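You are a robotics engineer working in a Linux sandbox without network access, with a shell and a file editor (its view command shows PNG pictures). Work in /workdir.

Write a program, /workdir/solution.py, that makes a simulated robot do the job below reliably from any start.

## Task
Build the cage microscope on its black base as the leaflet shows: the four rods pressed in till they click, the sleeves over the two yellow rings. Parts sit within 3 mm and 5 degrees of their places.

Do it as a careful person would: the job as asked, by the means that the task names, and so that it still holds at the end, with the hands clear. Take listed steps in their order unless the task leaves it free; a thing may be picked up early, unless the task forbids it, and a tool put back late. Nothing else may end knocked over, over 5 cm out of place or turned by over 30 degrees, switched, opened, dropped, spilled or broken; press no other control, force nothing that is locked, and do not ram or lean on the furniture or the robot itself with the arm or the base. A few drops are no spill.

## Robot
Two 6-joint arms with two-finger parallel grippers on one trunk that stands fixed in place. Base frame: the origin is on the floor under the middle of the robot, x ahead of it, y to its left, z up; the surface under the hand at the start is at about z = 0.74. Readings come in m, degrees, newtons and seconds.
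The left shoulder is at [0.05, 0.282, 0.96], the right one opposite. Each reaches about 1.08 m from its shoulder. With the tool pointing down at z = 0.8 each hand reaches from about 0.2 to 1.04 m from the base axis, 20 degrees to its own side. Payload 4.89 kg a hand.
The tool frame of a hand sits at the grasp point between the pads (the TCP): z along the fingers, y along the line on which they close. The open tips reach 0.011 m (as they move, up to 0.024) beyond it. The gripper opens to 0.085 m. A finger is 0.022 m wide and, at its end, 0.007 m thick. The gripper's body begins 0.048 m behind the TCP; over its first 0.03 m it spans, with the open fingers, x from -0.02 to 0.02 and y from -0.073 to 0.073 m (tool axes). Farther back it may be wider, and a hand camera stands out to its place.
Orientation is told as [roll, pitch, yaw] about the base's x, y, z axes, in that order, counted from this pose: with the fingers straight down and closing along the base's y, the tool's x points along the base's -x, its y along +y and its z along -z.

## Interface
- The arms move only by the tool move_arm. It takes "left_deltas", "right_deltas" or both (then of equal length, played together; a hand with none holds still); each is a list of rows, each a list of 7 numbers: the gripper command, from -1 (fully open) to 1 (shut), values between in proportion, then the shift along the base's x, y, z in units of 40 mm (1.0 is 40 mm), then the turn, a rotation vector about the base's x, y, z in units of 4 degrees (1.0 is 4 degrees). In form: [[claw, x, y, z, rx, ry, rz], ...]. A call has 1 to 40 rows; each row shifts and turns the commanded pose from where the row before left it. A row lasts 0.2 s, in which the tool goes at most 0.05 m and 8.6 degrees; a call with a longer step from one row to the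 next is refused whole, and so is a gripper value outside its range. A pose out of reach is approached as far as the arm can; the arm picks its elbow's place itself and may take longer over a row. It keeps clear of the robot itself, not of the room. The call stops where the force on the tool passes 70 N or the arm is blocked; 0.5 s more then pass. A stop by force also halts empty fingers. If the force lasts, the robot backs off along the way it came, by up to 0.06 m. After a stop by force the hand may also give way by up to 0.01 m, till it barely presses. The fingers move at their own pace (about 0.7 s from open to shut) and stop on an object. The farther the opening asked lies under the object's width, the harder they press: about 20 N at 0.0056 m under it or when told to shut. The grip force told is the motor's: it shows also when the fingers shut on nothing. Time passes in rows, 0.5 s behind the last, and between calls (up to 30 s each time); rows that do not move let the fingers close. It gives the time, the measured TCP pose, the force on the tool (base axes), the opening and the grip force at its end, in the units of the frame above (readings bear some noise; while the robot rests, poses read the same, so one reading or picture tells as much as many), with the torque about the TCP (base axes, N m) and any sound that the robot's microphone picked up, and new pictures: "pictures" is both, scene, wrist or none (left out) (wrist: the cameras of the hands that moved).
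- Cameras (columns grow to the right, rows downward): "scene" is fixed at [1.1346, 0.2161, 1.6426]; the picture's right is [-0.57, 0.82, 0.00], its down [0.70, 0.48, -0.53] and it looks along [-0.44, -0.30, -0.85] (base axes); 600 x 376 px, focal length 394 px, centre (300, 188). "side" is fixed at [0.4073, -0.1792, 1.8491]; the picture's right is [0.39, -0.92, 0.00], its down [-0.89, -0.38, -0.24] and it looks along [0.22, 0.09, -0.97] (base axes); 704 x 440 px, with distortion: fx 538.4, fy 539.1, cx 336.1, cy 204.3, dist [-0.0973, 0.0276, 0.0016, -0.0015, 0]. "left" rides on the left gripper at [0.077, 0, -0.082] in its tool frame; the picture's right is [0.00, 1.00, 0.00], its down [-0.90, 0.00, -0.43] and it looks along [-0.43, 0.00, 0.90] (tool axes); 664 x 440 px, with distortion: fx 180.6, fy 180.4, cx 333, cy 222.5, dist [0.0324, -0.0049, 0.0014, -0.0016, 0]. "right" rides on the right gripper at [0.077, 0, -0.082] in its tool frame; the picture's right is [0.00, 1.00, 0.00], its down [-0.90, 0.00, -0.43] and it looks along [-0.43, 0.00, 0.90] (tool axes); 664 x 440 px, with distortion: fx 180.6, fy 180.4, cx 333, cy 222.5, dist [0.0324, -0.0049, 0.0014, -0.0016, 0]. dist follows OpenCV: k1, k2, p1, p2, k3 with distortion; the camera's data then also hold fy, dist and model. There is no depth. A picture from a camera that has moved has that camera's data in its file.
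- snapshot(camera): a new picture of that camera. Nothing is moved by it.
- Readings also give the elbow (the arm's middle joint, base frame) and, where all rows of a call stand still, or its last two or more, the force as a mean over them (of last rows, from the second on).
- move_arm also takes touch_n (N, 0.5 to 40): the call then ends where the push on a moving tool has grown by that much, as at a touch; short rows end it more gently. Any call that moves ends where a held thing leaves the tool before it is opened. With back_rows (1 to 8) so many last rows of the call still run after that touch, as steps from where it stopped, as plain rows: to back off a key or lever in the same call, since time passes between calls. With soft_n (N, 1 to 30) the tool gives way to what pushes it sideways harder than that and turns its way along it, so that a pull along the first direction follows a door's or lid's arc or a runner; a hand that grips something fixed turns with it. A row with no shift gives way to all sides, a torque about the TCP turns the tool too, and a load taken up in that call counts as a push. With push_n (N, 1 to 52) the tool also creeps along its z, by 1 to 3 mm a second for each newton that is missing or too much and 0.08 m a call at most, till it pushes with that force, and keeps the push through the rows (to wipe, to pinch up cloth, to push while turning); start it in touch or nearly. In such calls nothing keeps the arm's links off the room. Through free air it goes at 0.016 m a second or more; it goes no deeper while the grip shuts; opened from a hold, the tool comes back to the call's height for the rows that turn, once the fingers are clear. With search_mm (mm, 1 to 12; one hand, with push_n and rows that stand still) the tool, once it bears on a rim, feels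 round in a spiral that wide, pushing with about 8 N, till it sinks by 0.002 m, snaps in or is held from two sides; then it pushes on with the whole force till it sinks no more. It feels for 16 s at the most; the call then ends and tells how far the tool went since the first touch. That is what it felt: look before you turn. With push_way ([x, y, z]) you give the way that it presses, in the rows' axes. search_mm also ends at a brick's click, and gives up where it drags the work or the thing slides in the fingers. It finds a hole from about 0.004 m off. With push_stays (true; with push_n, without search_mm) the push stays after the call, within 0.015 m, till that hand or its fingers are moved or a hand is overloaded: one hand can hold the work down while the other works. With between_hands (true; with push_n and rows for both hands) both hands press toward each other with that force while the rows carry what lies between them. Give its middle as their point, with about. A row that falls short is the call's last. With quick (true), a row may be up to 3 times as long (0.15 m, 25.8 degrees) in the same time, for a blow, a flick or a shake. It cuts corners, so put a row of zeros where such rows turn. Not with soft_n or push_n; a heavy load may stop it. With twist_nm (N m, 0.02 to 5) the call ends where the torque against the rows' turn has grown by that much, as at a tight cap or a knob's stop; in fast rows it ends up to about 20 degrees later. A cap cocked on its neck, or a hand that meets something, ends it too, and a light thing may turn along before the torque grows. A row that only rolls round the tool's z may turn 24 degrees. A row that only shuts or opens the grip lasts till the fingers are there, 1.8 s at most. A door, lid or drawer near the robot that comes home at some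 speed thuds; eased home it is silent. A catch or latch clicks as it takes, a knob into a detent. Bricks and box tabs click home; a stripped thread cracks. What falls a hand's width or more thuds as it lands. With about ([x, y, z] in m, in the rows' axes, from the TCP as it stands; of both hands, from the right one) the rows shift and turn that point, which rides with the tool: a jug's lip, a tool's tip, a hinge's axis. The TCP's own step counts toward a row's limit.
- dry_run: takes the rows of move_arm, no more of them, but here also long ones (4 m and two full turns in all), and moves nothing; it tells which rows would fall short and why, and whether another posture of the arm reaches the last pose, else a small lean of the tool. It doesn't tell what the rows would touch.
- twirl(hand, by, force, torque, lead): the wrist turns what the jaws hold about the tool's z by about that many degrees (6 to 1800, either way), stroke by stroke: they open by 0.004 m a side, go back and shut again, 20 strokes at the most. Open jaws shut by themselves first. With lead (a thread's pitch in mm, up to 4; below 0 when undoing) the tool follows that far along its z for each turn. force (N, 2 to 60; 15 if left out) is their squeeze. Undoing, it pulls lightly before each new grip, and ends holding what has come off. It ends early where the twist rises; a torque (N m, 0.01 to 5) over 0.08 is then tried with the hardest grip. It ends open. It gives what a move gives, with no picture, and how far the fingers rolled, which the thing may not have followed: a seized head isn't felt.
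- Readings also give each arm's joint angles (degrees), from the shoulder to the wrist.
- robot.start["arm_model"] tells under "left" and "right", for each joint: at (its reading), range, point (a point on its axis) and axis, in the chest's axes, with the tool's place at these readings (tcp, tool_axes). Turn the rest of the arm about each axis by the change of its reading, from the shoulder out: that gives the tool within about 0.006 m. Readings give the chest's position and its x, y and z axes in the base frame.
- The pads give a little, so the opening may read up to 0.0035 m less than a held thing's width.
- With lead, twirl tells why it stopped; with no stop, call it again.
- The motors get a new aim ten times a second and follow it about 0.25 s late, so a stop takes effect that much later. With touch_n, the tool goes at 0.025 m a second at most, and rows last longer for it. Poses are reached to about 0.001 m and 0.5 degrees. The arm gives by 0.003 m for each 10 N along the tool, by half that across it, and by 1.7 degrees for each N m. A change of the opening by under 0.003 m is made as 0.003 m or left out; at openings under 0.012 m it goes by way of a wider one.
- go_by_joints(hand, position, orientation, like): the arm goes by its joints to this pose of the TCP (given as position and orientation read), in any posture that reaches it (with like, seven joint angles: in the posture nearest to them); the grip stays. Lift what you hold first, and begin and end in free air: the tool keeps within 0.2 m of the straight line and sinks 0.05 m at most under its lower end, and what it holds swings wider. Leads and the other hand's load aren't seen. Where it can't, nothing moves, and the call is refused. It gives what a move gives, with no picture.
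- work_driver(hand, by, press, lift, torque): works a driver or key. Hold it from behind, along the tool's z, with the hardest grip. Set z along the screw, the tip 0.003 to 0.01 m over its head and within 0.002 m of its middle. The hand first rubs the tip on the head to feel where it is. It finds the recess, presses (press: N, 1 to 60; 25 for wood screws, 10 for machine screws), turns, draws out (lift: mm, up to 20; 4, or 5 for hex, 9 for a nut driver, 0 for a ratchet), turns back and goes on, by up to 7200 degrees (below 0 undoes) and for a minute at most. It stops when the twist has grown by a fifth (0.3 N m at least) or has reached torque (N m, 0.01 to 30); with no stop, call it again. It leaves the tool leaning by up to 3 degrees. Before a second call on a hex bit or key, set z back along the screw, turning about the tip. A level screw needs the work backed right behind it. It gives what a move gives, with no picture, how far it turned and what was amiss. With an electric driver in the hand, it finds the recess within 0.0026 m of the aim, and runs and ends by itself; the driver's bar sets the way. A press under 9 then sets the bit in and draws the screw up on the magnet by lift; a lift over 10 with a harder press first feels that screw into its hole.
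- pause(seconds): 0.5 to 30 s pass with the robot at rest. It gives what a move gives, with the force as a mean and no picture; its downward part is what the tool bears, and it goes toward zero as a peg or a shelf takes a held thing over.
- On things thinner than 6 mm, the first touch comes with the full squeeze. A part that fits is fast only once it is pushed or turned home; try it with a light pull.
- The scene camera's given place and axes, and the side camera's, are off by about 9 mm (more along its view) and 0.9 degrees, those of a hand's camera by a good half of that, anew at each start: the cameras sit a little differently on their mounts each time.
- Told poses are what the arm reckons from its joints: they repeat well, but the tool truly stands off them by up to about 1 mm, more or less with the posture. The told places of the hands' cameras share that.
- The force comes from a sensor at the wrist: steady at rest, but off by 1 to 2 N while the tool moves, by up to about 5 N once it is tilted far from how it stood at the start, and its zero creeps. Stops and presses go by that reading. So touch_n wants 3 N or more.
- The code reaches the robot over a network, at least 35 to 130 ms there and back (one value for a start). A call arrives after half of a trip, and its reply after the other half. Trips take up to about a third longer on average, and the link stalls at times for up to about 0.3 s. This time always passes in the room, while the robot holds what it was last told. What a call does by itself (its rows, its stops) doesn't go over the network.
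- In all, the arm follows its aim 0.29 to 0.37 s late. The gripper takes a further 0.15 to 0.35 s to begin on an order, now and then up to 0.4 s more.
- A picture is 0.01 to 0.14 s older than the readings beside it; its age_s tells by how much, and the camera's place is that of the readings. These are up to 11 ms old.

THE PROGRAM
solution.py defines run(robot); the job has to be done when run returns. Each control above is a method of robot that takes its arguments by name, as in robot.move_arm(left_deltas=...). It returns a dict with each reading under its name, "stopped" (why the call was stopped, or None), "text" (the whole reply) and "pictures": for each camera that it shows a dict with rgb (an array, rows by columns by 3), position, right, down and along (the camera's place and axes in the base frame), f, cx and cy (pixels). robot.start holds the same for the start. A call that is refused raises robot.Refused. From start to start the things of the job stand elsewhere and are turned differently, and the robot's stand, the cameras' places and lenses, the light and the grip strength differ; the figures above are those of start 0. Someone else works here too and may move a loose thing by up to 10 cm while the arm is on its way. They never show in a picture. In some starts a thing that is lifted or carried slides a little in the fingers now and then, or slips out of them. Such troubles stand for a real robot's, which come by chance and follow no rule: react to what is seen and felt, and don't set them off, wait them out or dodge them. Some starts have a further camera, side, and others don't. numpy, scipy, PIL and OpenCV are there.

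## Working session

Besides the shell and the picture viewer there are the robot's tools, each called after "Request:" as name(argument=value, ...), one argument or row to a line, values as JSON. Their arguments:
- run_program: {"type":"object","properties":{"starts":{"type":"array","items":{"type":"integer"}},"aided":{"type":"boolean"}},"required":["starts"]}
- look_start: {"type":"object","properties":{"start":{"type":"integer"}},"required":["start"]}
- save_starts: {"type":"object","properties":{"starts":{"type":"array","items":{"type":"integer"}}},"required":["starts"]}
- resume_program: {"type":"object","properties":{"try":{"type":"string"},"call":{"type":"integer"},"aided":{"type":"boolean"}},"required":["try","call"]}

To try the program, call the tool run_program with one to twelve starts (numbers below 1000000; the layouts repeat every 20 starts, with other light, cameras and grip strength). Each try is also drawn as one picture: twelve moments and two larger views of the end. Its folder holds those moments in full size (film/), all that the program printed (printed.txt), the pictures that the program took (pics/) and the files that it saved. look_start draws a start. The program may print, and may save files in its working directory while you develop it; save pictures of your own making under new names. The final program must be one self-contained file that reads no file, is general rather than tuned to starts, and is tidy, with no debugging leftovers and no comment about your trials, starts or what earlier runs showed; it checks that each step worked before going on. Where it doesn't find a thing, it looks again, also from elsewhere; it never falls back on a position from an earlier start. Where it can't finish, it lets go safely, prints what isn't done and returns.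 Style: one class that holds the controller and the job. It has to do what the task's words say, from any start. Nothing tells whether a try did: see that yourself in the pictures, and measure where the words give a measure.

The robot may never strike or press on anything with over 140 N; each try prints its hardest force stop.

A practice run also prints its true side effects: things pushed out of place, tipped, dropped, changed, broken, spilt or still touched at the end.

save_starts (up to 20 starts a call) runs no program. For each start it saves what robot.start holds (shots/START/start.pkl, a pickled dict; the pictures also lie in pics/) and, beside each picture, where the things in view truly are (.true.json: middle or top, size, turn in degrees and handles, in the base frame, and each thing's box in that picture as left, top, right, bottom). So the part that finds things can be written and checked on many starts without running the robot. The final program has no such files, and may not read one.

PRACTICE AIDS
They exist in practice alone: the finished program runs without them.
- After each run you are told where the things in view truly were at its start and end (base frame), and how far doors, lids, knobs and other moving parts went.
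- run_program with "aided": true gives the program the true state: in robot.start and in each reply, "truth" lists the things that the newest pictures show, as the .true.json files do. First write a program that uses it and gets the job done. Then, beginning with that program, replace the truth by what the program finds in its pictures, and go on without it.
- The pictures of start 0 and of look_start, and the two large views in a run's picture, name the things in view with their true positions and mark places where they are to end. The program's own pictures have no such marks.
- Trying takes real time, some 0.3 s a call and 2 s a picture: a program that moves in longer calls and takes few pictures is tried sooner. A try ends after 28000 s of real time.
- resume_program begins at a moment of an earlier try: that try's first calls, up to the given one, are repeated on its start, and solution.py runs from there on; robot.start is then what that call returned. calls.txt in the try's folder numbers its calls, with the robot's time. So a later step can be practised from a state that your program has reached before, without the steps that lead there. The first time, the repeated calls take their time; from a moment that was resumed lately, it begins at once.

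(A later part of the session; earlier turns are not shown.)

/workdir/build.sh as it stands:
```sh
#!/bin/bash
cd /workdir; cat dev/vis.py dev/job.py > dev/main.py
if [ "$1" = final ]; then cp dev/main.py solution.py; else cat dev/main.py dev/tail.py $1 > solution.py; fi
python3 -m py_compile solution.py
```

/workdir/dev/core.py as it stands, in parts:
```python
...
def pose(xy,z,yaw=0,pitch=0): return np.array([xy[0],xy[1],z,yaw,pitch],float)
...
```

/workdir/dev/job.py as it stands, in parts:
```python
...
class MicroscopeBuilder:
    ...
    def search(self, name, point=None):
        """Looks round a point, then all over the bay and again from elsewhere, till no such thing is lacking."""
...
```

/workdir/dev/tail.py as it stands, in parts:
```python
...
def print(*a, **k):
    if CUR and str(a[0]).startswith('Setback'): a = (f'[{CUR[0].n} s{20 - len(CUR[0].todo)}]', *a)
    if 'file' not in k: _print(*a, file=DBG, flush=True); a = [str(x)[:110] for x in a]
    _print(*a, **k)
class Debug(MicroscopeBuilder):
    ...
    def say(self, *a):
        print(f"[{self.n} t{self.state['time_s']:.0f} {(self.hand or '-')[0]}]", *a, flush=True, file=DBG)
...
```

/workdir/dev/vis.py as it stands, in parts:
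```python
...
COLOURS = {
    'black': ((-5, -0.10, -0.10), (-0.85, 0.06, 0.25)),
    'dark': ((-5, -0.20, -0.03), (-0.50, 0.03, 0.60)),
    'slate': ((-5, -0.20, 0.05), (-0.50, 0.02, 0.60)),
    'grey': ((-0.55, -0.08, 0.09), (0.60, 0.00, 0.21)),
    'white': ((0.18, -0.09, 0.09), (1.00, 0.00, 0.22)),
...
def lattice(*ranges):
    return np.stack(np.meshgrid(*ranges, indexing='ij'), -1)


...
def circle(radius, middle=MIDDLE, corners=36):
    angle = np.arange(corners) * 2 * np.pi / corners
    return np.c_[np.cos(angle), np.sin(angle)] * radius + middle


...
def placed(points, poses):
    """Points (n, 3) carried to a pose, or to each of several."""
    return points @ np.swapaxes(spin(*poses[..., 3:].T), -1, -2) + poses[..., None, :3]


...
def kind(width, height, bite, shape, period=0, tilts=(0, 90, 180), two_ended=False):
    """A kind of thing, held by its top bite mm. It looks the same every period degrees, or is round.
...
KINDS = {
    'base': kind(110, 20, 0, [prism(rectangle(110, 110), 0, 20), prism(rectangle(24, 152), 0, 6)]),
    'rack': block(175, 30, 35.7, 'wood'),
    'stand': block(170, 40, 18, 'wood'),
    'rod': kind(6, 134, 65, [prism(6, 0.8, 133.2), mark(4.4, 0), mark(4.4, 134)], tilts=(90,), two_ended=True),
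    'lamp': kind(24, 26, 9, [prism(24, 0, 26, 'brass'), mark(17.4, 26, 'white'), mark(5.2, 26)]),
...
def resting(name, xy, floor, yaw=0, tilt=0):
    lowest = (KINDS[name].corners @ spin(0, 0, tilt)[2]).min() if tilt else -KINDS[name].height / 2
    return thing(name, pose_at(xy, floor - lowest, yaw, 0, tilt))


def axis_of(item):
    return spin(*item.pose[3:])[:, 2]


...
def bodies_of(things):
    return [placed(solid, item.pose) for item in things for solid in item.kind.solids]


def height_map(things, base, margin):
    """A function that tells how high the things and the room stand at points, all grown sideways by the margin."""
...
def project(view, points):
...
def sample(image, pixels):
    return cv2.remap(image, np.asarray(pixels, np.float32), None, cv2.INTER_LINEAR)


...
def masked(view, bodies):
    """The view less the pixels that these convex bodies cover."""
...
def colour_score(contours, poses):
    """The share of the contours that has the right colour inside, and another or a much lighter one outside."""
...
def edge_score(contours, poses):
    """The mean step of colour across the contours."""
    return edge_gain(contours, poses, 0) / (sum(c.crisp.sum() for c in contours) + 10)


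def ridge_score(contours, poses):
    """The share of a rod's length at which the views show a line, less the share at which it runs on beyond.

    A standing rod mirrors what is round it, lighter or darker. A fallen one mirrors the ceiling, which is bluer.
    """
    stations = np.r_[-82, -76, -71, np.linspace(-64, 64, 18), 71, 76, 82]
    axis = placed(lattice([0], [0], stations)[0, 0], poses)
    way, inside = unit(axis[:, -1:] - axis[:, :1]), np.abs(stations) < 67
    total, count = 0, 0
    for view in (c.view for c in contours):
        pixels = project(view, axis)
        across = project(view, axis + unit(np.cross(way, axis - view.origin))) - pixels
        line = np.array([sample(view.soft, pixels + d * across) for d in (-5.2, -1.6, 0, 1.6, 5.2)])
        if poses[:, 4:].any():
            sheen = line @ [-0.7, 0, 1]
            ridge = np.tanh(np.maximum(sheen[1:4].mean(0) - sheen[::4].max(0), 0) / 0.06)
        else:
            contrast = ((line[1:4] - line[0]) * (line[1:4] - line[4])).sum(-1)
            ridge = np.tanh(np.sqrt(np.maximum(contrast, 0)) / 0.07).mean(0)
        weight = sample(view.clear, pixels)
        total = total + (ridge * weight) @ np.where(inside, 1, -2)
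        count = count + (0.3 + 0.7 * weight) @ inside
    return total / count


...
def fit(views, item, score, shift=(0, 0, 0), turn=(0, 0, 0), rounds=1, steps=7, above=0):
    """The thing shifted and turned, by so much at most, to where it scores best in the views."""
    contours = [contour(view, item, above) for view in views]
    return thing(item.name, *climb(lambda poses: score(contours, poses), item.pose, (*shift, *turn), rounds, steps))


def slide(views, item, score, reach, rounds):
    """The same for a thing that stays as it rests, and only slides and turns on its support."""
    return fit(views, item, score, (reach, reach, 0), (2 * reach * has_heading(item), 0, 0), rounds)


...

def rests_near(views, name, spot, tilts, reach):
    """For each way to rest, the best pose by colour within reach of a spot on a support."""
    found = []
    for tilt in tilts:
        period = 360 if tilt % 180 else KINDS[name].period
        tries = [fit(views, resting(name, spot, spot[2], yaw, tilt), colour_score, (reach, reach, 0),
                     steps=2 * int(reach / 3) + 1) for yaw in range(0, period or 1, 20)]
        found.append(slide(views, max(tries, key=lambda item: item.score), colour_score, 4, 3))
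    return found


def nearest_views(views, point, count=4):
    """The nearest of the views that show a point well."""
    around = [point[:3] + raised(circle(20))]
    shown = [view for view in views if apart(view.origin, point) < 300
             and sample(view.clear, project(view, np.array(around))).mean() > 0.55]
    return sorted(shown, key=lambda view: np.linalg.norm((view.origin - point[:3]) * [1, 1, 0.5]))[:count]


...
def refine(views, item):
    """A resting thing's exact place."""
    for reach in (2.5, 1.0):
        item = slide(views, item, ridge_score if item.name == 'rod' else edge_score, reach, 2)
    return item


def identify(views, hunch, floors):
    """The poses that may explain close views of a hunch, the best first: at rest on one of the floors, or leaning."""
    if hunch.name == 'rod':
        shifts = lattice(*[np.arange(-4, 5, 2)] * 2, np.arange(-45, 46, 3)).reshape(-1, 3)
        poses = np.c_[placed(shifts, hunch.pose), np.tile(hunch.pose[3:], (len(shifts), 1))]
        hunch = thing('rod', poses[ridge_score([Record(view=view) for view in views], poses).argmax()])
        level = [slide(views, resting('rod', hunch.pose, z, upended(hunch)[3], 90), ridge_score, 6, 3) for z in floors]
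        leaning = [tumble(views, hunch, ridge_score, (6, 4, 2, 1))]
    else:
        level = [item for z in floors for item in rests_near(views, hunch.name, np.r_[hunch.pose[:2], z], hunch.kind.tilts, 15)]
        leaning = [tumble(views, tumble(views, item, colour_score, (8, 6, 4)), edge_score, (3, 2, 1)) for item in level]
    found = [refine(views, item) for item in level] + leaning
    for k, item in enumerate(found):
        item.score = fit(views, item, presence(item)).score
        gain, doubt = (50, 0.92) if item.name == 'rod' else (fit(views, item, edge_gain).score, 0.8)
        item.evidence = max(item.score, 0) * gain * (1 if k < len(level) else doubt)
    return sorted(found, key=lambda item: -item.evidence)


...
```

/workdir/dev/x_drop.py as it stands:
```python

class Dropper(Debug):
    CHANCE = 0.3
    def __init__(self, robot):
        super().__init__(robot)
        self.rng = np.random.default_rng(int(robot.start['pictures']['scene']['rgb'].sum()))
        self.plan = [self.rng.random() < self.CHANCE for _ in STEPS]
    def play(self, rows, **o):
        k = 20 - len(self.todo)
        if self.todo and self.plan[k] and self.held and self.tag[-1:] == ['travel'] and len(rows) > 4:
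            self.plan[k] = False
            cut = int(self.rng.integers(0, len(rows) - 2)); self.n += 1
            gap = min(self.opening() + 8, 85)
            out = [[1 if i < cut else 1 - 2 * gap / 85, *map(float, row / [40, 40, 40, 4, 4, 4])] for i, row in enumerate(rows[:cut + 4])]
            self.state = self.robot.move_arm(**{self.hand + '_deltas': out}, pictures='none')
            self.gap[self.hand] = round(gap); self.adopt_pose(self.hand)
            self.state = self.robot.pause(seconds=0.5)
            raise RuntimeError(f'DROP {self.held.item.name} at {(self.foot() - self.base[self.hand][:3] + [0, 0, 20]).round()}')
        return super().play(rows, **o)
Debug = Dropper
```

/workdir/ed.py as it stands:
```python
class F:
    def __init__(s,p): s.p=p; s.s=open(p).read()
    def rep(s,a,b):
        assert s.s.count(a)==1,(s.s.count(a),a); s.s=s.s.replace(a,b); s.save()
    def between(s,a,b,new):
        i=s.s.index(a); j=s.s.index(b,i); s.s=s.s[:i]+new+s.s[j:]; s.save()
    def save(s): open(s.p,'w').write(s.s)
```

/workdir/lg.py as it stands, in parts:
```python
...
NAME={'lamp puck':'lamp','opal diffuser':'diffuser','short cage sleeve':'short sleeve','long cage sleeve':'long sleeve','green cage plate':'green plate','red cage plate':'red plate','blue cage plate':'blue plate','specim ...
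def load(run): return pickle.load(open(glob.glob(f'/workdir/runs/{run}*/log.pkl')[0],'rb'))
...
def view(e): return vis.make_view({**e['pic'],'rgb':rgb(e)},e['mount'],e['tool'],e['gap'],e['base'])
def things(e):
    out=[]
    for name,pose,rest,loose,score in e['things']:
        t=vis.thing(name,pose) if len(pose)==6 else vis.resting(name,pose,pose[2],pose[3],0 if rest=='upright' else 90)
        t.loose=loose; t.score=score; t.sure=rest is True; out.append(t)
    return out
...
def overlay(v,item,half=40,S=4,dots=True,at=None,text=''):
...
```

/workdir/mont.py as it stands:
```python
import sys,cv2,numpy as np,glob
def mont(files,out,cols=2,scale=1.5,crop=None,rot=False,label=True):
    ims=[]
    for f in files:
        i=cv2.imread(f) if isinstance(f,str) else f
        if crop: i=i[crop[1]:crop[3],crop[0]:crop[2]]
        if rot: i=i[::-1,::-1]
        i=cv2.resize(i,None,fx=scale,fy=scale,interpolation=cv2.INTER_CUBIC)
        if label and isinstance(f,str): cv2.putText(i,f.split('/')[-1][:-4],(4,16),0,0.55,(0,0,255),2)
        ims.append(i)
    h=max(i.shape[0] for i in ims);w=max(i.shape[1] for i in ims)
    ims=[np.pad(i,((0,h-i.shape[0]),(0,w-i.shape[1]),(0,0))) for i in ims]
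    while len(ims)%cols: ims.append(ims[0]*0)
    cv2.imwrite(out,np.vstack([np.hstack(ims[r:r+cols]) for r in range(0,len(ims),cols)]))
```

```bash
cd /workdir && export OMP_NUM_THREADS=1 OPENBLAS_NUM_THREADS=1 && cat t9.py | head -30 && cat > q8.py <<'E'
from lg import *
from vis import *
def case(run,ns,show=True):
    L=load(run); es=[e for e in L if e['n'] in ns]
    T=things(es[-1]); hunch=T.pop()
    sup=[t for t in T if t.name in('base','rack','stand') or 'plate' in t.name]
    clutter=bodies_of([t for t in T if not any(t is s for s in sup)])
    vs=[masked(view(e),clutter) for e in es]
    base=es[-1]['memo']['base']['right']
    floors=np.unique(height_map(sup,base,0)(hunch.pose[:2]+circle(12)).round())
    solid=height_map([s for s in sup if 'plate' not in s.name],base,0)
    print(run,hunch.name,hunch.pose,floors)
    found=identify(vs,hunch,floors)
    for it in found:
        core=placed(0.6*it.kind.corners,it.pose)
        print('  ',it.pose,round(it.score,2),round(it.evidence),(solid(core)<core[:,2]).all())
    return [overlay(v,it,45,3) for it in (hunch,found[0]) for v in vs]
if __name__=='__main__':
    ims=case('029_start46',(401,403,405))+case('029_start49',(450,452,454)); case('029_start46',(423,425,427))
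    mont(ims,'v/a.png',3,1)
E
python3 q8.py
```

```text
import pickle,glob,numpy as np,cv2,sys,time
sys.path.insert(0,'/workdir/dev')
np.set_printoptions(precision=1,suppress=True,linewidth=200)
from main import *
from lg import NAME
cv2.setNumThreads(1)
def starts(): return sorted(int(f.split('start')[1].split('/')[0]) for f in glob.glob('/workdir/runs/01[78]_start*/data.pkl'))
def data(s): return pickle.load(open(glob.glob(f'/workdir/runs/01[78]_start{s}/data.pkl')[0],'rb'))
def views(S,tags=None):
    cals=pickle.load(open('/workdir/cals.pkl','rb')); out=[]
    for s in data(S)['shots']:
        if tags and s['tag'] not in tags: continue
        m,B=cals[S,s['hand']]; v=make_view(s['pic'],m,s['tool'],s['gap'],B)
        v.truth=s['truth']; v.base=pose_at(B,DECK,B[3]); out.append(v)
    return out
def fake(S):
  st=pickle.load(open(f'shots/{S%20}/start.pkl','rb')); return MicroscopeBuilder(Record(start=st))
def one(S):
  V=views(S,('survey',)); B=V[0].base; x=fake(S); x.base={h:B for h in PARKED}; x.things=[resting('base',B,TABLE,B[3])]; x.things[0].loose=False
  ins=[]
  x.inspect=lambda h,solid:(ins.append((h.name,h.pose.round().tolist(),round(float(h.score),2))),x.things.append(h))
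  t=time.time()
  x.find_standing(V, ('rack', 'stand'), 0.5); x.find_standing_rods(V, 0.15); x.find_standing(V, [name for name in PARTS if name != 'rod'], 0.7); x.take_stock(V); t=time.time()-t
  T={(NAME[t['name']],tuple(t['centre'])):t for v in V for t in v.truth}; bad=[]
  for (n,c),tt in T.items():
    if not any(i.name==n and apart(i.pose,np.array(c)*1e3)<4 and (not stands(i))==(tt['tilt']>30) for i in x.things): bad.append((n,c))
  low=min((round(float(i.score),2),i.name) for i in x.things)
  t2=time.time(); plans=[]
  for step in STEPS:
    if step.name=='rod':
029_start46 long sleeve [778.5 -84.6 747.  160.6   0.   90. ] [740. 746.]
   [778.7 -84.5 753.  342.7   0.   90. ] 0.45 15 True
   [778.9 -87.1 742.  161.1  15.3  87.6] 0.26 9 False
   [779.4 -87.2 742.1 340.5  12.   91.4] 0.26 9 False
   [779.1 -84.4 747.  160.4   0.   90. ] 0.23 9 True
   [768.1 -84.7 755.6   9.8   9.4  -0.9] 0.16 2 True
   [767.9 -87.7 757.5   0.    0.    0. ] 0.17 2 True
   [768.3 -83.1 763.5   0.    0.    0. ] 0.23 2 True
   [767.7 -83.4 759.   13.7   1.    0.3] 0.16 1 True
029_start49 eyepiece [483.5   2.3 754.1 223.4   0.   90. ] [740.]
   [470.7 -10.4 754.1  42.8   0.   90. ] 0.69 15 True
   [472.1  -8.9 753.4  48.5  20.1  80.4] 0.59 9 True
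   [474.8   2.1 746.2 -33.6  16.9  13.2] 0.22 0 False
   [475.7   3.6 760.    0.    0.  180. ] 0.14 -1 True
   [480.3  -1.1 758.2  15.3  18.3 166.4] 0.31 -1 True
   [477.   9. 760.   0.   0.   0.] 0.13 -2 True
029_start46 long sleeve [779.6 -83.7 747.  342.2   0.   90. ] [740. 746.]
   [779.9 -80.1 753.  344.9   0.   90. ] 0.46 14 True
   [780.3 -82.7 742.8 342.5  20.7  91.4] 0.26 9 False
   [780.1 -82.7 742.7 342.6  12.7  92.6] 0.25 9 False
   [780.1 -80.7 747.  345.8   0.   90. ] 0.23 9 True
   [787.  -88.6 755.1 -21.6   1.5 -19.5] 0.21 2 True
   [785.5 -88.1 754.2 -21.4   1.4 -13. ] 0.2 1 True
   [783.7 -86.8 757.5   0.    0.    0. ] 0.13 1 True
   [784.4 -82.6 763.5   0.    0.    0. ] 0.14 -1 True
```

View /workdir/v/a.png

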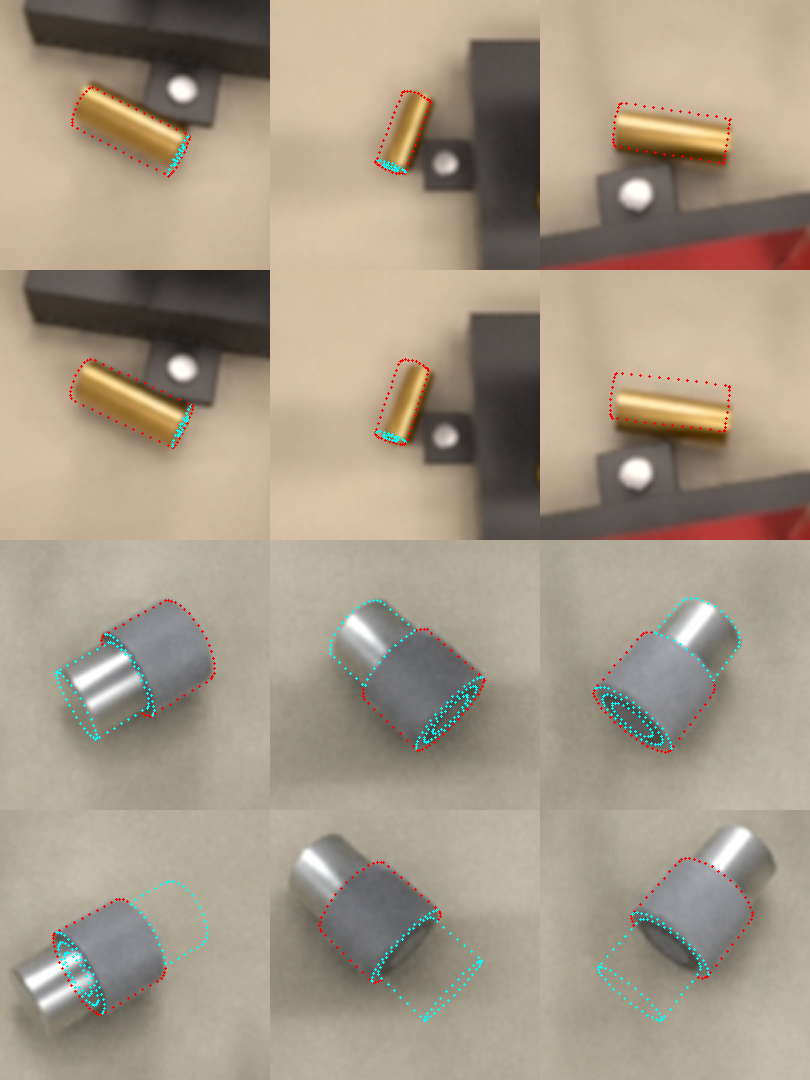

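```bash
cd /workdir && export OMP_NUM_THREADS=1 OPENBLAS_NUM_THREADS=1 && cat > q9.py <<'E'
from lg import *
from vis import *
L=load('029_start46')
for ns,y0,yaw in (((401,403,405),-87,161),((423,425,427),-83,164)):
    es=[e for e in L if e['n'] in ns]; T=things(es[-1]); hunch=T.pop()
    sup=[t for t in T if t.name in('base','rack','stand') or 'plate' in t.name]
    clutter=bodies_of([t for t in T if not any(t is s for s in sup)])
    vs=[masked(view(e),clutter) for e in es]
    for dy in range(-3,6):
        it=resting('long sleeve',(779.5,y0+dy),740,yaw,90)
        print(dy,[round(float(fit([v],it,colour_score).score),2) for v in vs],[round(float(fit([v],it,edge_score).score),2) for v in vs],round(fit(vs,it,edge_gain).score))
    print(rests_near(vs,'long sleeve',np.r_[hunch.pose[:2],740],[90],15)[0].pose,rests_near(vs,'long sleeve',np.r_[hunch.pose[:2],740],[90],15)[0].score)
    it=resting('long sleeve',(779.5,y0),740,yaw,90)
    v=vs[2]; p=placed(lattice(np.arange(-10,10.1,1),[0],[0])[:,0,0][:,[1,0,2]],it.pose)
    print(np.array2string(sample(v.tint,[project(v,p)])[0].T,precision=2))
print(COLOURS['brass'])
E
python3 q9.py
```

```text
-3 [0.41, 0.4, 0.06] [0.12, 0.13, 0.18] 18
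-2 [0.43, 0.45, 0.08] [0.16, 0.17, 0.16] 25
-1 [0.58, 0.5, 0.28] [0.18, 0.2, 0.15] 30
0 [0.78, 0.56, 0.41] [0.17, 0.19, 0.2] 32
1 [0.27, 0.5, 0.14] [0.18, 0.16, 0.18] 31
2 [0.15, 0.38, 0.15] [0.23, 0.19, 0.14] 36
3 [0.05, 0.27, 0.27] [0.23, 0.21, 0.13] 35
4 [0.08, 0.26, 0.41] [0.16, 0.2, 0.14] 27
5 [0.19, 0.4, 0.43] [0.17, 0.16, 0.16] 26
[778.7 -87.1 747.  159.6   0.   90. ] 0.6825076100226732
[[-0.01 -0.06 -0.18 -0.32 -0.28  0.01  0.24  0.26  0.05 -0.15 -0.19 -0.33 -0.62 -0.96 -1.34 -1.64 -1.68 -1.52 -1.4  -1.3  -1.14]
 [ 0.    0.02  0.07  0.13  0.14  0.07  0.   -0.02  0.07  0.14  0.16  0.18  0.22  0.24  0.27  0.28  0.23  0.14  0.08  0.04  0.01]
 [-0.01 -0.05 -0.14 -0.28 -0.34 -0.22 -0.11 -0.1  -0.25 -0.42 -0.46 -0.5  -0.56 -0.6  -0.63 -0.62 -0.5  -0.32 -0.16 -0.04  0.06]]
-3 [0.43, 0.45, 0.05] [0.13, 0.13, 0.16] 18
-2 [0.51, 0.49, 0.11] [0.16, 0.17, 0.19] 29
-1 [0.68, 0.62, 0.15] [0.19, 0.21, 0.16] 33
0 [0.84, 0.64, 0.45] [0.19, 0.22, 0.17] 36
1 [0.62, 0.61, 0.39] [0.17, 0.19, 0.2] 34
2 [0.17, 0.49, 0.13] [0.22, 0.17, 0.18] 36
3 [0.13, 0.4, 0.13] [0.24, 0.2, 0.12] 35
4 [0.01, 0.34, 0.22] [0.19, 0.2, 0.09] 25
5 [0.13, 0.32, 0.29] [0.15, 0.17, 0.12] 20
[780.4 -82.9 747.  343.3   0.   90. ] 0.7029561091611818
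[[ 0.03 -0.06 -0.25 -0.22  0.01  0.2   0.23  0.13 -0.02 -0.06 -0.14 -0.42 -0.81 -1.11 -1.28 -1.32 -1.07 -0.86 -0.89 -0.95 -0.92]
 [ 0.01  0.04  0.1   0.11  0.05 -0.04 -0.07  0.    0.09  0.13  0.15  0.19  0.25  0.27  0.27  0.28  0.19  0.12  0.07  0.04  0.03]
 [-0.01 -0.08 -0.23 -0.29 -0.22 -0.12 -0.1  -0.21 -0.38 -0.44 -0.46 -0.53 -0.62 -0.63 -0.62 -0.57 -0.39 -0.23 -0.15 -0.1  -0.04]]
((-0.9, 0.1, -0.7), (0.3, 0.3, -0.33))
```

```bash
cd /workdir && export OMP_NUM_THREADS=1 OPENBLAS_NUM_THREADS=1 && cat > q10.py <<'E'
"""collect inspect cases (non-rod) with truth"""
from lg import *
import os
cases=pickle.load(open('insp.pkl','rb')) if os.path.exists('insp.pkl') else {}
for f in sorted(glob.glob('runs/0*/log.pkl')):
    run=f.split('/')[1]
    if run in cases: continue
    cases[run]=[]
    try: L=pickle.load(open(f,'rb'))
    except Exception as e: continue
    es=[e for e in L if e.get('tag',[])[-1:]==['inspect'] and e.get('truth')]
    for k in range(0,len(es)-2,3):
        tri=es[k:k+3]
        if tri[-1]['things'][-1][0]!='rod' and len({tuple(e['things'][-1][1]) for e in tri})==1: cases[run].append(tri)
pickle.dump(cases,open('insp.pkl','wb')); print({k:len(v) for k,v in cases.items() if v})
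E
python3 q10.py; cat > q11.py <<'E'
from lg import *
from vis import *
from multiprocessing import Pool
cv2.setNumThreads(1)
C=[(r,t) for r,v in pickle.load(open('insp.pkl','rb')).items() for t in v]
def one(k):
    run,es=C[k]; T=things(es[-1]); hunch=T.pop()
    sup=[t for t in T if t.name in('base','rack','stand') or 'plate' in t.name]
    vs=[masked(view(e),bodies_of([t for t in T if not any(t is s for s in sup)])) for e in es]
    base=es[-1].get('memo',{}).get('base',{}).get('right',es[-1]['base'])
    floors=np.unique(height_map(sup,base,0)(hunch.pose[:2]+circle(12)).round())
    solid=height_map([s for s in sup if 'plate' not in s.name],base,0)
    def room(it): core=placed(0.6*it.kind.corners,it.pose); return (solid(core)<core[:,2]).all()
    found=[it for it in identify(vs,hunch,floors) if it.score>0.25 and it.evidence>5 and room(it)]
    tr=[t for t in es[-1]['truth'] if NAME.get(t['name'])==hunch.name and np.linalg.norm(np.array(t['centre'])*1e3-hunch.pose[:3])<30]
    if not tr: return ('ok' if not found else 'FALSE'),run,es[-1]['n'],hunch.name,found and (found[0].pose,round(found[0].score,2),round(found[0].evidence))
    t=tr[0]; c=np.array(t['centre'])*1e3
    if not found: return 'MISS',run,es[-1]['n'],hunch.name,c,t['tilt']
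    f=found[0]; tilt=np.degrees(np.arccos(axis_of(f)[2])); dt=abs(tilt-t['tilt'])
    if f.kind.two_ended: dt=min(dt,abs(180-tilt-t['tilt']))
    err=np.linalg.norm(f.pose[:3]-c)
    return ('ok' if err<2 and dt<8 else 'OFF'),run,es[-1]['n'],hunch.name,round(err,1),round(tilt),t['tilt'],round(f.score,2),round(f.evidence)
with Pool(2) as p: R=p.map(one,range(len(C)))
for r in R:
    if r[0]!='ok': print(*r)
print(sum(r[0]=='ok' for r in R),len(R))
E
time python3 q11.py
```

```text
Traceback (most recent call last):
  File "/workdir/q10.py", line 11, in <module>
    es=[e for e in L if e.get('tag',[])[-1:]==['inspect'] and e.get('truth')]
                        ^^^^^
AttributeError: 'str' object has no attribute 'get'
Traceback (most recent call last):
  File "/workdir/q11.py", line 5, in <module>
    C=[(r,t) for r,v in pickle.load(open('insp.pkl','rb')).items() for t in v]
                                    ~~~~^^^^^^^^^^^^^^^^^
FileNotFoundError: [Errno 2] No such file or directory: 'insp.pkl'

real	0m0.670s
user	0m0.601s
sys	0m0.059s
```

```bash
cd /workdir && export OMP_NUM_THREADS=1 OPENBLAS_NUM_THREADS=1 && sed -i "s/es=\[e for e in L if e.get('tag',\[\])/es=[e for e in L if isinstance(e,dict) and 'things' in e and e.get('tag',[])/" q10.py && python3 q10.py && time python3 q11.py
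```

```text
Traceback (most recent call last):
  File "/workdir/q10.py", line 11, in <module>
    es=[e for e in L if isinstance(e,dict) and 'things' in e and e.get('tag',[])[-1:]==['inspect'] and e.get('truth')]
                                                                 ^^^^^^^^^^^^^^^^^^^^^^^^^^^^^^^^^
ValueError: The truth value of an array with more than one element is ambiguous. Use a.any() or a.all()
```

```bash
cd /workdir && export OMP_NUM_THREADS=1 OPENBLAS_NUM_THREADS=1 && sed -i "s/and 'things' in e and e.get/and 'things' in e and isinstance(e.get('tag'),list) and e.get/" q10.py && python3 q10.py && time python3 q11.py
```

```text
Traceback (most recent call last):
  File "/workdir/q10.py", line 11, in <module>
    es=[e for e in L if isinstance(e,dict) and 'things' in e and isinstance(e.get('tag'),list) and e.get('tag',[])[-1:]==['inspect'] and e.get('truth')]
                                                                                                   ^^^^^^^^^^^^^^^^^^^^^^^^^^^^^^^^^
ValueError: The truth value of an array with more than one element is ambiguous. Use a.any() or a.all()
```

```bash
cd /workdir && export OMP_NUM_THREADS=1 OPENBLAS_NUM_THREADS=1 && sed -i "s/e.get('tag',\[\])\[-1:\]==\['inspect'\]/str(e['tag'][-1:])==\"['inspect']\"/" q10.py && python3 q10.py && time python3 q11.py
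```

```text
{'023_start20': 1, '024_start27': 1, '024_start28': 8, '024_start37': 1, '024_start45': 1, '025_start101': 1, '025_start102': 43, '025_start103': 1, '029_start46': 5, '029_start47': 1, '029_start48': 1, '029_start49': 4, '029_start50': 1, '029_start53': 3}
OFF 029_start46 405 long sleeve 6.5 90 90 0.45 15
OFF 029_start46 427 long sleeve 6.7 90 90 0.46 14
OFF 029_start49 454 eyepiece 18.9 90 90 0.69 15
69 72
real	2m8.914s
user	4m11.498s
sys	0m0.395s
```

```bash
cd /workdir && export OMP_NUM_THREADS=1 OPENBLAS_NUM_THREADS=1 && python3 - <<'E'
from ed import F
f=F('dev/vis.py')
f.between('def rests_near','def nearest_views','''def rests_near(views, name, spot, tilts, reach):
    """For each way to rest, the best pose by colour within reach of a spot on a support; on its side, either way round."""
    found = []
    for tilt in tilts:
        period = 360 if tilt % 180 else KINDS[name].period
        tries = [fit(views, resting(name, spot, spot[2], yaw, tilt), colour_score, (reach, reach, 0),
                     steps=2 * int(reach / 3) + 1) for yaw in range(0, period or 1, 20)]
        best, *others = sorted(tries, key=lambda item: -item.score)
        reverse = [item for item in others if axis_of(item)[:2] @ axis_of(best)[:2] < -0.1 and not item.kind.two_ended]
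        found += [slide(views, item, colour_score, 4, 3) for item in [best, *reverse[:1]]]
    return found


''')
f.rep('''def ridge_score(contours, poses):''','''def outline_score(contours, poses):
    """The edges' score. Gleams on the flank of a thing that is not upright mislead that, so there colour has a say."""
    return edge_score(contours, poses) + (0.15 * colour_score(contours, poses) if poses[:, 4:].any() else 0)


def ridge_score(contours, poses):''')
f.rep("ridge_score if item.name == 'rod' else edge_score, reach, 2)","ridge_score if item.name == 'rod' else outline_score, reach, 2)")
f.rep("colour_score, (8, 6, 4)), edge_score, (3, 2, 1))","colour_score, (8, 6, 4)), outline_score, (3, 2, 1))")
E
time python3 q11.py
```

```text
72 72
real	4m26.008s
user	8m40.819s
sys	0m0.437s
```

```bash
cd /workdir && cat > hops.py <<'E'
import sys,glob,re
for d in sorted(glob.glob(f'runs/{sys.argv[1]}_*')):
    out=[];name=None
    for l in open(d+'/dbg.txt'):
        m=re.search(r'picked\s+(?:ROUGH )?([a-z ]+?) \[',l)
        if m: name=m[1]
        if 'drew rod' in l: name='rod'
        m=re.search(r' (\w)\]   in after (\d+) \[\s*(\S+)\s+(\S+)\s*\]',l)
        if m: out.append(f"{''.join(w[0] for w in name.split()) if ' ' in name else name[:3]}/{m[1]}{m[2]}"+(f'({m[3]},{m[4]})' if int(m[2])>2 else ''))
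        if 'does not go in' in l: out.append('FAIL')
        if 'sticks' in l: out.append('STICKS')
    print(d[-2:],' '.join(out))
E
python3 hops.py 029; grep -n -B6 -A12 "sticks" runs/029_start46/dbg.txt | cut -c1-170;  grep -n -B4 -A8 "sticks" runs/029_start53/dbg.txt | cut -c1-170; grep -n -B4 -A8 "not go in" runs/029_start48/dbg.txt | cut -c1-170
```

```text
46 lam/r0 dif/r0 rod/r0 rod/r0 rod/l0 rod/r0 rod/l0 ss/r0 STICKS ss/r0 ss/r0 gp/r0 ss/r0 ss/r2 rp/r0 obj/r0 ls/r0 ls/r0 bp/r0 dt/r0 eye/r0 cov/r0
47 lam/r0 dif/r2 rod/r0 rod/r0 rod/l0 rod/r0 rod/l0 ss/r0 ss/r0 gp/r0 ss/r0 ss/r0 rp/r0 obj/r0 ls/r0 ls/r0 bp/r0 dt/r0 eye/r0 cov/r0
48 lam/r0 dif/r2 rod/l0 rod/l0 rod/l0 rod/l2 ss/l2 ss/r0 gp/l2 FAIL ss/l5(-0.8,1.1) ss/l7(-0.4,0.7) rp/l3(-0.4,0.1) obj/r0 ls/r0 ls/l0 bp/l3(-0.9,-0.1) dt/l0 eye/r0 cov/l2
49 lam/r2 dif/r0 rod/l0 rod/l0 rod/l0 rod/l2 ss/r0 ss/r0 gp/l0 ss/l16(0.5,0.7) ss/l6(-0.2,0.7) rp/l0 obj/l0 ls/l2 ls/l0 bp/l4(0.8,0.4) dt/r0 eye/l0 cov/r0
50 lam/l0 dif/r0 rod/l0 rod/l2 rod/l0 rod/l0 ss/l2 ss/l0 gp/l4(-0.9,-0.1) ss/l5(0.3,-0.7) ss/l2 rp/l0 obj/l0 ls/l0 ls/l0 bp/r0 dt/r0 eye/r0 cov/r0
51 lam/r0 dif/l5(-0.8,-0.3) rod/l2 rod/l0 rod/l2 rod/l2 ss/l6(-0.4,1.) ss/l3(-0.5,0.7) gp/l0 ss/l7(-0.8,1.) ss/l3(-0.2,0.7) rp/l0 obj/r0 ls/l6(-0.4,0.7) ls/l3(0.3,0.4) bp/l0 dt/r0 eye/r0 cov/r0
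52 lam/r0 dif/r0 rod/l0 rod/l0 rod/l0 rod/l0 ss/l0 ss/l0 gp/l0 ss/l0 ss/l0 rp/l0 obj/r0 ls/r0 ls/l0 bp/l0 dt/l0 eye/r0 cov/r0
53 lam/r0 dif/r3(-0.4,0.3) rod/l0 rod/l0 rod/l0 rod/l0 ss/r0 ss/r0 gp/l0 ss/l0 ss/l0 rp/l0 obj/r0 ls/l0 ls/l0 bp/l0 dt/r0 eye/l0 STICKS eye/l0 cov/r0
28-[182 t408 l]   in after 0 [-0.3 -0.7] [ 0.3 -0.  93.5]
29-[183 t411 l]   down False 2.1 [-0.5  0.   2.6]
30-[185 t414 l] heard: snap
31-[196 t440 r] picked  short sleeve [ 782.9 -275.2  752.5   30.     0.     0. ] [30.  0.  0.] [ 0.3  0.  34. ] 14.0
32-[200 t449 r]   in after 0 [0.7 0. ] [ 0.3  0.  34. ]
33-[201 t450 r]   down True 78.7 [-0.7  0.4  0.4]
34:[201 s6] Setback: the short sleeve sticks above its seat.
35-[207 t463 r] did set_down [705.3 -30.2 837.8   0.    0.    0. ] short sleeve [705.  -30.2 752.5   0.    0.    0. ] s0.70 e0
36-[207 t463 r] did recover [705.3 -30.2 837.8   0.    0.    0. ] short sleeve [705.  -30.2 752.5   0.    0.    0. ] s0.70 e0
37-[214 t474 r] picked  short sleeve [ 638.1 -192.6  752.5    0.     0.     0. ] [0. 0. 0.] [ 0.1 -0.  34.7] 13.5
38-[218 t483 r]   in after 0 [ 0.3 -0.1] [ 0.1 -0.  34.7]
39-[220 t491 r]   down False 0.8 [-1.   0.1  0. ]
40-[230 t507 r] picked  short sleeve [705.2 -30.4 752.5   0.    0.    0. ] [0. 0. 0.] [ 0.1  0.  34.1] 14.0
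41-[234 t515 r]   in after 0 [-0.1  0.1] [ 0.1  0.  34.1]
42-[236 t523 r]   down False -0.2 [-0.8  0.5 -0.6]
43-[246 t541 r] picked  green plate [815.9  34.4 745.   40.9   0.    0. ] [40.9  0.   0. ] [ 0.2  0.  21.5] 54.0
44-[250 t550 r]   in after 0 [-0.1 -0.2] [ 0.2  0.  21.5]
45-[252 t557 r]   down False 0.5 [-1.1  1.1  0. ]
46-[262 t572 r] picked  cell [ 653.2 -363.5  747.5    0.     0.     0. ] [0. 0. 0.] [ 0.3  0.  34.2] 26.7
80-[442 t970 l] did set_down [509.   89.5 839.7   0.    0.   55. ] eyepiece [495.5  89.5 760.    0.    0.    0. ] s0.70 e0
81-[449 t982 l] picked  eyepiece [499.   88.4 760.    0.    0.    0. ] [0. 0. 0.] [ 0.7  0.  44.5] 28.4
82-[453 t992 l]   in after 0 [-0.2  0.7] [ 0.7  0.  44.5]
83-[455 t995 l]   down True 6.0 [1.4 0.9 1.1]
84:[455 s18] Setback: the eyepiece sticks above its seat.
85-[461 t1008 l] did set_down [476.2 -20.5 852.6   0.    0.    0. ] eyepiece [475.5 -20.5 760.    0.    0.    0. ] s0.70 e0
86-[461 t1008 l] did recover [476.2 -20.5 852.6   0.    0.    0. ] eyepiece [475.5 -20.5 760.    0.    0.    0. ] s0.70 e0
87-[468 t1018 l] picked  eyepiece [475.5 -20.6 760.    0.    0.    0. ] [0. 0. 0.] [-0.3 -0.  44.7] 28.4
88-[472 t1027 l]   in after 0 [ 0.1 -0.1] [-0.3 -0.  44.7]
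89-[474 t1031 l]   down False 1.9 [0.6 0.5 4.5]
90-[485 t1053 r] picked  cover [ 502.1 -209.1  746.     0.     0.     0. ] [0. 0. 0.] [ 0.4 -0.  25.6] 35.2
91-[489 t1063 r]   in after 0 [-0.1 -0.1] [ 0.4 -0.  25.6]
92-[490 t1065 r]   down False 2.0 [-0.5 -0.4  4.4]
38-[242 t541 l]   down True 1.6 [ 1.  -0.2  0.2]
39-[253 t564 r] picked  cell [566.  -89.5 747.5   0.    0.    0. ] [0. 0. 0.] [-0.2  0.  35. ] 26.7
40-[257 t573 r]   down False -0.6 [ 1.  -0.9 -0.1]
41-[268 t596 l] picked  short sleeve [545.8  46.3 752.5   0.    0.    0. ] [0. 0. 0.] [ 0.5  0.  33.7] 13.9
42:[293 s10] Setback: the short sleeve does not go in.
43-[299 t680 l] did set_down [575.3 -30.7 837.6   0.    0.    0. ] short sleeve [574.9 -30.7 752.5   0.    0.    0. ] s0.70 e0
44-[299 t680 l] did recover [575.3 -30.7 837.6   0.    0.    0. ] short sleeve [574.9 -30.7 752.5   0.    0.    0. ] s0.70 e0
45-[306 t690 l] picked  short sleeve [574.6 -30.9 752.5   0.    0.    0. ] [0. 0. 0.] [ 0.6 -0.  34.4] 13.9
46-[315 t713 l]   in after 5 [-0.8  1.1] [ 0.6 -0.  34.4]
47-[317 t721 l]   down False 0.9 [1.  2.7 1.9]
48-[327 t738 l] picked  short sleeve [823.4 246.7 752.5   0.    0.    0. ] [0. 0. 0.] [ 0.1  0.  34.3] 13.9
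49-[338 t768 l]   in after 7 [-0.4  0.7] [ 0.1  0.  34.3]
50-[340 t776 l]   down False 0.9 [1.4 2.8 2. ]
```

```bash
cd /workdir && cp dev/job.py dev/job_v2c.py && cp dev/vis.py dev/vis_v2c.py && ./build.sh dev/x_drop.py
```

```text
(no output)
```

Request:
run_program(
  starts=[105,108,109,111],
  aided=true,
)

```text
start 105: the program ran to its end; ended at 450 s after 204 calls; force stops 0; side effects: cm rod3 is still touched; picture: runs/030_start105/film.png
truly, at the start (base frame, m): lamp puck middle [0.698, -0.24, 0.753], turned 121.0 degrees; opal diffuser middle [0.701, -0.184, 0.745], turned -146.0 degrees; short cage sleeve middle [0.505, -0.056, 0.752], turned -62.0 degrees; short cage sleeve middle [0.503, -0.322, 0.752], turned 128.0 degrees; green cage plate middle [0.459, 0.018, 0.745], turned 83.0 degrees; short cage sleeve middle [0.48, 0.093, 0.752], turned -35.0 degrees; short cage sleeve middle [0.734, 0.162, 0.752], turned 43.0 degrees; red cage plate middle [0.607, 0.063, 0.745], turned 161.0 degrees; long cage sleeve middle [0.649, -0.005, 0.757], turned -148.0 degrees; long cage sleeve middle [0.531, 0.019, 0.757], turned -28.0 degrees; blue cage plate middle [0.694, 0.063, 0.745], turned 0.0 degrees; specimen cell middle [0.573, -0.005, 0.747], turned 17.0 degrees; cage objective middle [0.443, -0.235, 0.756], turned 58.0 degrees; draw tube middle [0.471, -0.125, 0.767], turned -137.0 degrees; cage eyepiece middle [0.495, -0.211, 0.76], turned 8.0 degrees; eyepiece cover middle [0.642, -0.487, 0.746], turned -82.0 degrees
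truly, at the end (base frame, m): lamp puck middle [0.615, -0.12, 0.758], turned 122.0 degrees; opal diffuser middle [0.615, -0.12, 0.768], turned -146.0 degrees; short cage sleeve middle [0.505, -0.056, 0.752], turned -62.0 degrees; short cage sleeve middle [0.503, -0.322, 0.752], turned 128.0 degrees; green cage plate middle [0.459, 0.018, 0.745], turned 83.0 degrees; short cage sleeve middle [0.48, 0.093, 0.752], turned -35.0 degrees; short cage sleeve middle [0.734, 0.162, 0.752], turned 43.0 degrees; red cage plate middle [0.608, 0.063, 0.745], turned 162.0 degrees; long cage sleeve middle [0.649, -0.005, 0.757], turned -148.0 degrees; long cage sleeve middle [0.531, 0.019, 0.757], turned -28.0 degrees; blue cage plate middle [0.694, 0.063, 0.745], turned 0.0 degrees; specimen cell middle [0.573, -0.005, 0.747], turned 17.0 degrees; cage objective middle [0.443, -0.235, 0.756], turned 58.0 degrees; draw tube middle [0.471, -0.125, 0.767], turned -137.0 degrees; cage eyepiece middle [0.495, -0.211, 0.76], turned 8.0 degrees; eyepiece cover middle [0.642, -0.487, 0.746], turned -82.0 degrees
[157 s5] Setback: DROP rod at [ -5. 114.  65.].
[187 s5] Setback: the arm fell short of its aim.
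[189 s5] Setback: the arm fell short of its aim.
[191 s5] Setback: the arm fell short of its aim.
[193 s5] Setback: the arm fell short of its aim.
[195 s5] Setback: the arm fell short of its aim.
[197 s5] Setback: the arm fell short of its aim.
[199 s5] Setback: the arm fell short of its aim.
Stopped: the rod could not be fitted. Not done: rod, short sleeve, short sleeve, green plate, cell, short sleeve, short sleeve, red plate, objective, long sle
cpu 39

start 108: the program ran to its end; ended at 1160 s after 550 calls; force stops 0; side effects: none; picture: runs/030_start108/film.png
truly, at the start (base frame, m): lamp puck middle [0.752, -0.258, 0.753], turned 56.0 degrees; opal diffuser middle [0.644, -0.369, 0.745], turned -128.0 degrees; short cage sleeve middle [0.547, 0.047, 0.752], turned 152.0 degrees; short cage sleeve middle [0.616, -0.016, 0.752], turned -175.0 degrees; green cage plate middle [0.802, 0.099, 0.745], turned -14.0 degrees; short cage sleeve middle [0.615, -0.085, 0.752], turned 154.0 degrees; short cage sleeve middle [0.824, 0.248, 0.752], turned 29.0 degrees; red cage plate middle [0.603, 0.169, 0.745], turned 112.0 degrees; long cage sleeve middle [0.813, 0.325, 0.757], turned -175.0 degrees; long cage sleeve middle [0.652, -0.062, 0.757], turned 177.0 degrees; blue cage plate middle [0.744, 0.418, 0.745], turned -5.0 degrees; specimen cell middle [0.566, -0.089, 0.747], turned 54.0 degrees; cage objective middle [0.601, -0.157, 0.756], turned -86.0 degrees; draw tube middle [0.595, 0.069, 0.767], turned 90.0 degrees; cage eyepiece middle [0.538, -0.162, 0.76], turned -172.0 degrees; eyepiece cover middle [0.674, 0.081, 0.746], turned 107.0 degrees
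truly, at the end (base frame, m): lamp puck middle [0.715, -0.02, 0.758], turned 56.0 degrees; opal diffuser middle [0.715, -0.02, 0.768], turned -132.0 degrees; short cage sleeve middle [0.735, -0.04, 0.807], turned 103.0 degrees; short cage sleeve middle [0.735, -0.04, 0.772], turned 149.0 degrees; green cage plate middle [0.715, -0.02, 0.79], turned 0.0 degrees; short cage sleeve middle [0.695, 0.0, 0.772], turned 98.0 degrees; short cage sleeve middle [0.695, 0.0, 0.807], turned -13.0 degrees; red cage plate middle [0.715, -0.02, 0.825], turned 90.0 degrees; long cage sleeve middle [0.695, -0.001, 0.847], turned 140.0 degrees; long cage sleeve middle [0.735, -0.041, 0.847], turned 119.0 degrees; blue cage plate middle [0.715, -0.02, 0.87], turned 0.0 degrees; specimen cell middle [0.715, -0.021, 0.796], turned 56.0 degrees; cage objective middle [0.715, -0.02, 0.825], turned -85.0 degrees; draw tube middle [0.715, -0.02, 0.888], turned 90.0 degrees; cage eyepiece middle [0.715, -0.021, 0.917], turned -172.0 degrees; eyepiece cover middle [0.715, -0.021, 0.934], turned -130.0 degrees
[70 s1] Setback: the fingers missed the diffuser.
[344 s14] Setback: DROP long sleeve at [-130.  -39.   20.].
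[403 s15] Setback: the long sleeve sticks above its seat.
[490 s19] Setback: the cover does not show in its seat.
The microscope is built.
cpu 54

start 109: the program ran to its end; ended at 2369 s after 1042 calls; force stops 0; side effects: cm sleeve00 on the floor; picture: runs/030_start109/film.png
truly, at the start (base frame, m): lamp puck middle [0.509, -0.318, 0.753], turned 2.0 degrees; opal diffuser middle [0.481, -0.136, 0.745], turned -133.0 degrees; short cage sleeve middle [0.496, -0.014, 0.752], turned -31.0 degrees; short cage sleeve middle [0.658, -0.122, 0.752], turned 101.0 degrees; green cage plate middle [0.59, 0.139, 0.745], turned 101.0 degrees; short cage sleeve middle [0.449, 0.035, 0.752], turned 123.0 degrees; short cage sleeve middle [0.727, 0.298, 0.752], turned 180.0 degrees; red cage plate middle [0.659, 0.369, 0.745], turned 94.0 degrees; long cage sleeve middle [0.578, 0.203, 0.757], turned 125.0 degrees; long cage sleeve middle [0.721, 0.167, 0.757], turned 96.0 degrees; blue cage plate middle [0.678, 0.08, 0.745], turned 16.0 degrees; specimen cell middle [0.667, -0.392, 0.747], turned 1.0 degrees; cage objective middle [0.634, 0.212, 0.756], turned 117.0 degrees; draw tube middle [0.5, -0.224, 0.767], turned 37.0 degrees; cage eyepiece middle [0.508, 0.045, 0.76], turned -167.0 degrees; eyepiece cover middle [0.696, -0.192, 0.746], turned 3.0 degrees
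truly, at the end (base frame, m): lamp puck middle [0.615, -0.021, 0.758], turned 2.0 degrees; opal diffuser middle [0.615, -0.02, 0.768], turned -151.0 degrees; short cage sleeve middle [0.324, -0.019, 0.007], turned -106.0 degrees; short cage sleeve middle [0.635, -0.04, 0.772], turned 78.0 degrees; green cage plate middle [0.615, -0.02, 0.788], turned 90.0 degrees; short cage sleeve middle [0.635, -0.04, 0.808], turned 146.0 degrees; short cage sleeve middle [0.595, 0.0, 0.803], turned -7.0 degrees; red cage plate middle [0.615, -0.02, 0.823], turned 90.0 degrees; long cage sleeve middle [0.595, 0.0, 0.844], turned 82.0 degrees; long cage sleeve middle [0.635, -0.04, 0.849], turned 55.0 degrees; blue cage plate middle [0.615, -0.02, 0.869], turned 90.0 degrees; specimen cell middle [0.615, -0.02, 0.794], turned 2.0 degrees; cage objective middle [0.615, -0.02, 0.824], turned 117.0 degrees; draw tube middle [0.613, -0.018, 0.887], turned -9.0 degrees; cage eyepiece middle [0.611, -0.016, 0.916], turned -168.0 degrees; eyepiece cover middle [0.485, -0.021, 0.746], turned 4.0 degrees
[118 s3] Setback: DROP rod at [29. 29. 65.].
[141 s3] Setback: the fingers missed the rod.
[173 s3] Setback: the rod is not where it was.
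[258 s5] Setback: DROP rod at [ -4. 114.  65.].
[361 s8] Setback: DROP green plate at [-20. 120.  93.].
[416 s10] Setback: DROP short sleeve at [-79.  21.  85.].
[437 s10] Setback: the fingers missed the short sleeve.
[497 s11] Setback: the short sleeve does not show in its seat.
[571 s13] Setback: the objective sticks above its seat.
[656 s17] Setback: the draw tube does not show in its seat.
[762 s19] Setback: the cover does not go in.
[800 s19] Setback: the cover does not go in.
[838 s19] Setback: the cover does not go in.
[876 s19] Setback: the cover does not go in.
[914 s19] Setback: the cover does not go in.
[952 s19] Setback: the cover does not go in.
[990 s19] Setback: the cover does not go in.
[1028 s19] Setback: the cover does not go in.
Stopped: the cover could not be fitted. Not done: cover
cpu 130

start 111: the program ran to its end; ended at 2148 s after 987 calls; force stops 0; side effects: none; picture: runs/030_start111/film.png
truly, at the start (base frame, m): lamp puck middle [0.527, -0.249, 0.753], turned -92.0 degrees; opal diffuser middle [0.469, 0.12, 0.745], turned 136.0 degrees; short cage sleeve middle [0.709, 0.002, 0.752], turned -125.0 degrees; short cage sleeve middle [0.435, 0.184, 0.752], turned 30.0 degrees; green cage plate middle [0.447, 0.383, 0.745], turned -119.0 degrees; short cage sleeve middle [0.552, 0.235, 0.752], turned 114.0 degrees; short cage sleeve middle [0.436, 0.243, 0.752], turned -148.0 degrees; red cage plate middle [0.694, 0.405, 0.745], turned 145.0 degrees; long cage sleeve middle [0.599, 0.216, 0.757], turned 57.0 degrees; long cage sleeve middle [0.732, 0.243, 0.757], turned -35.0 degrees; blue cage plate middle [0.707, 0.179, 0.745], turned 56.0 degrees; specimen cell middle [0.653, -0.27, 0.747], turned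 41.0 degrees; cage objective middle [0.581, -0.33, 0.756], turned -133.0 degrees; draw tube middle [0.698, -0.077, 0.767], turned 175.0 degrees; cage eyepiece middle [0.688, -0.135, 0.76], turned -71.0 degrees; eyepiece cover middle [0.49, 0.0, 0.746], turned -154.0 degrees
truly, at the end (base frame, m): lamp puck middle [0.615, 0.03, 0.758], turned -93.0 degrees; opal diffuser middle [0.615, 0.03, 0.768], turned 137.0 degrees; short cage sleeve middle [0.635, 0.01, 0.772], turned 147.0 degrees; short cage sleeve middle [0.635, 0.01, 0.807], turned -12.0 degrees; green cage plate middle [0.615, 0.03, 0.79], turned 0.0 degrees; short cage sleeve middle [0.595, 0.05, 0.772], turned 34.0 degrees; short cage sleeve middle [0.595, 0.05, 0.807], turned 169.0 degrees; red cage plate middle [0.615, 0.03, 0.825], turned 180.0 degrees; long cage sleeve middle [0.635, 0.01, 0.847], turned 127.0 degrees; long cage sleeve middle [0.595, 0.05, 0.847], turned -80.0 degrees; blue cage plate middle [0.615, 0.03, 0.87], turned 90.0 degrees; specimen cell middle [0.615, 0.029, 0.796], turned 37.0 degrees; cage objective middle [0.615, 0.03, 0.825], turned 11.0 degrees; draw tube middle [0.615, 0.03, 0.888], turned 175.0 degrees; cage eyepiece middle [0.615, 0.03, 0.917], turned -71.0 degrees; eyepiece cover middle [0.615, 0.03, 0.934], turned -153.0 degrees
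[138 s4] Setback: DROP rod at [-30. -30.  65.].
[216 s5] Setback: DROP rod at [ 34. 237.  65.].
[233 s5] Setback: the fingers missed the rod.
[253 s5] Setback: something is in the way to the rod.
[269 s5] Setback: the fingers missed the rod.
[286 s5] Setback: the fingers missed the rod.
[369 s7] Setback: DROP short sleeve at [-29.  61. 142.].
[420 s8] Setback: DROP green plate at [-122.  255.   48.].
[443 s8] Setback: stopped in row 18 (left hand): the held thing left the tool; the commanded pose is now the measured o
[545 s12] Setback: DROP red plate at [ 26. 125.  81.].
[568 s12] Setback: stopped in row 5 (left hand): the held thing left the tool; the commanded pose is now the measured on
[620 s13] Setback: DROP objective at [ -13. -137.   44.].
[641 s13] Setback: the fingers missed the objective.
[662 s13] Setback: the fingers missed the objective.
[723 s13] Setback: the objective is not where it was.
[766 s13] Setback: something is in the way to the objective.
[795 s13] Setback: the objective is not where it was.
[846 s14] Setback: DROP long sleeve at [  4.  73. 110.].
The microscope is built.
cpu 246
```

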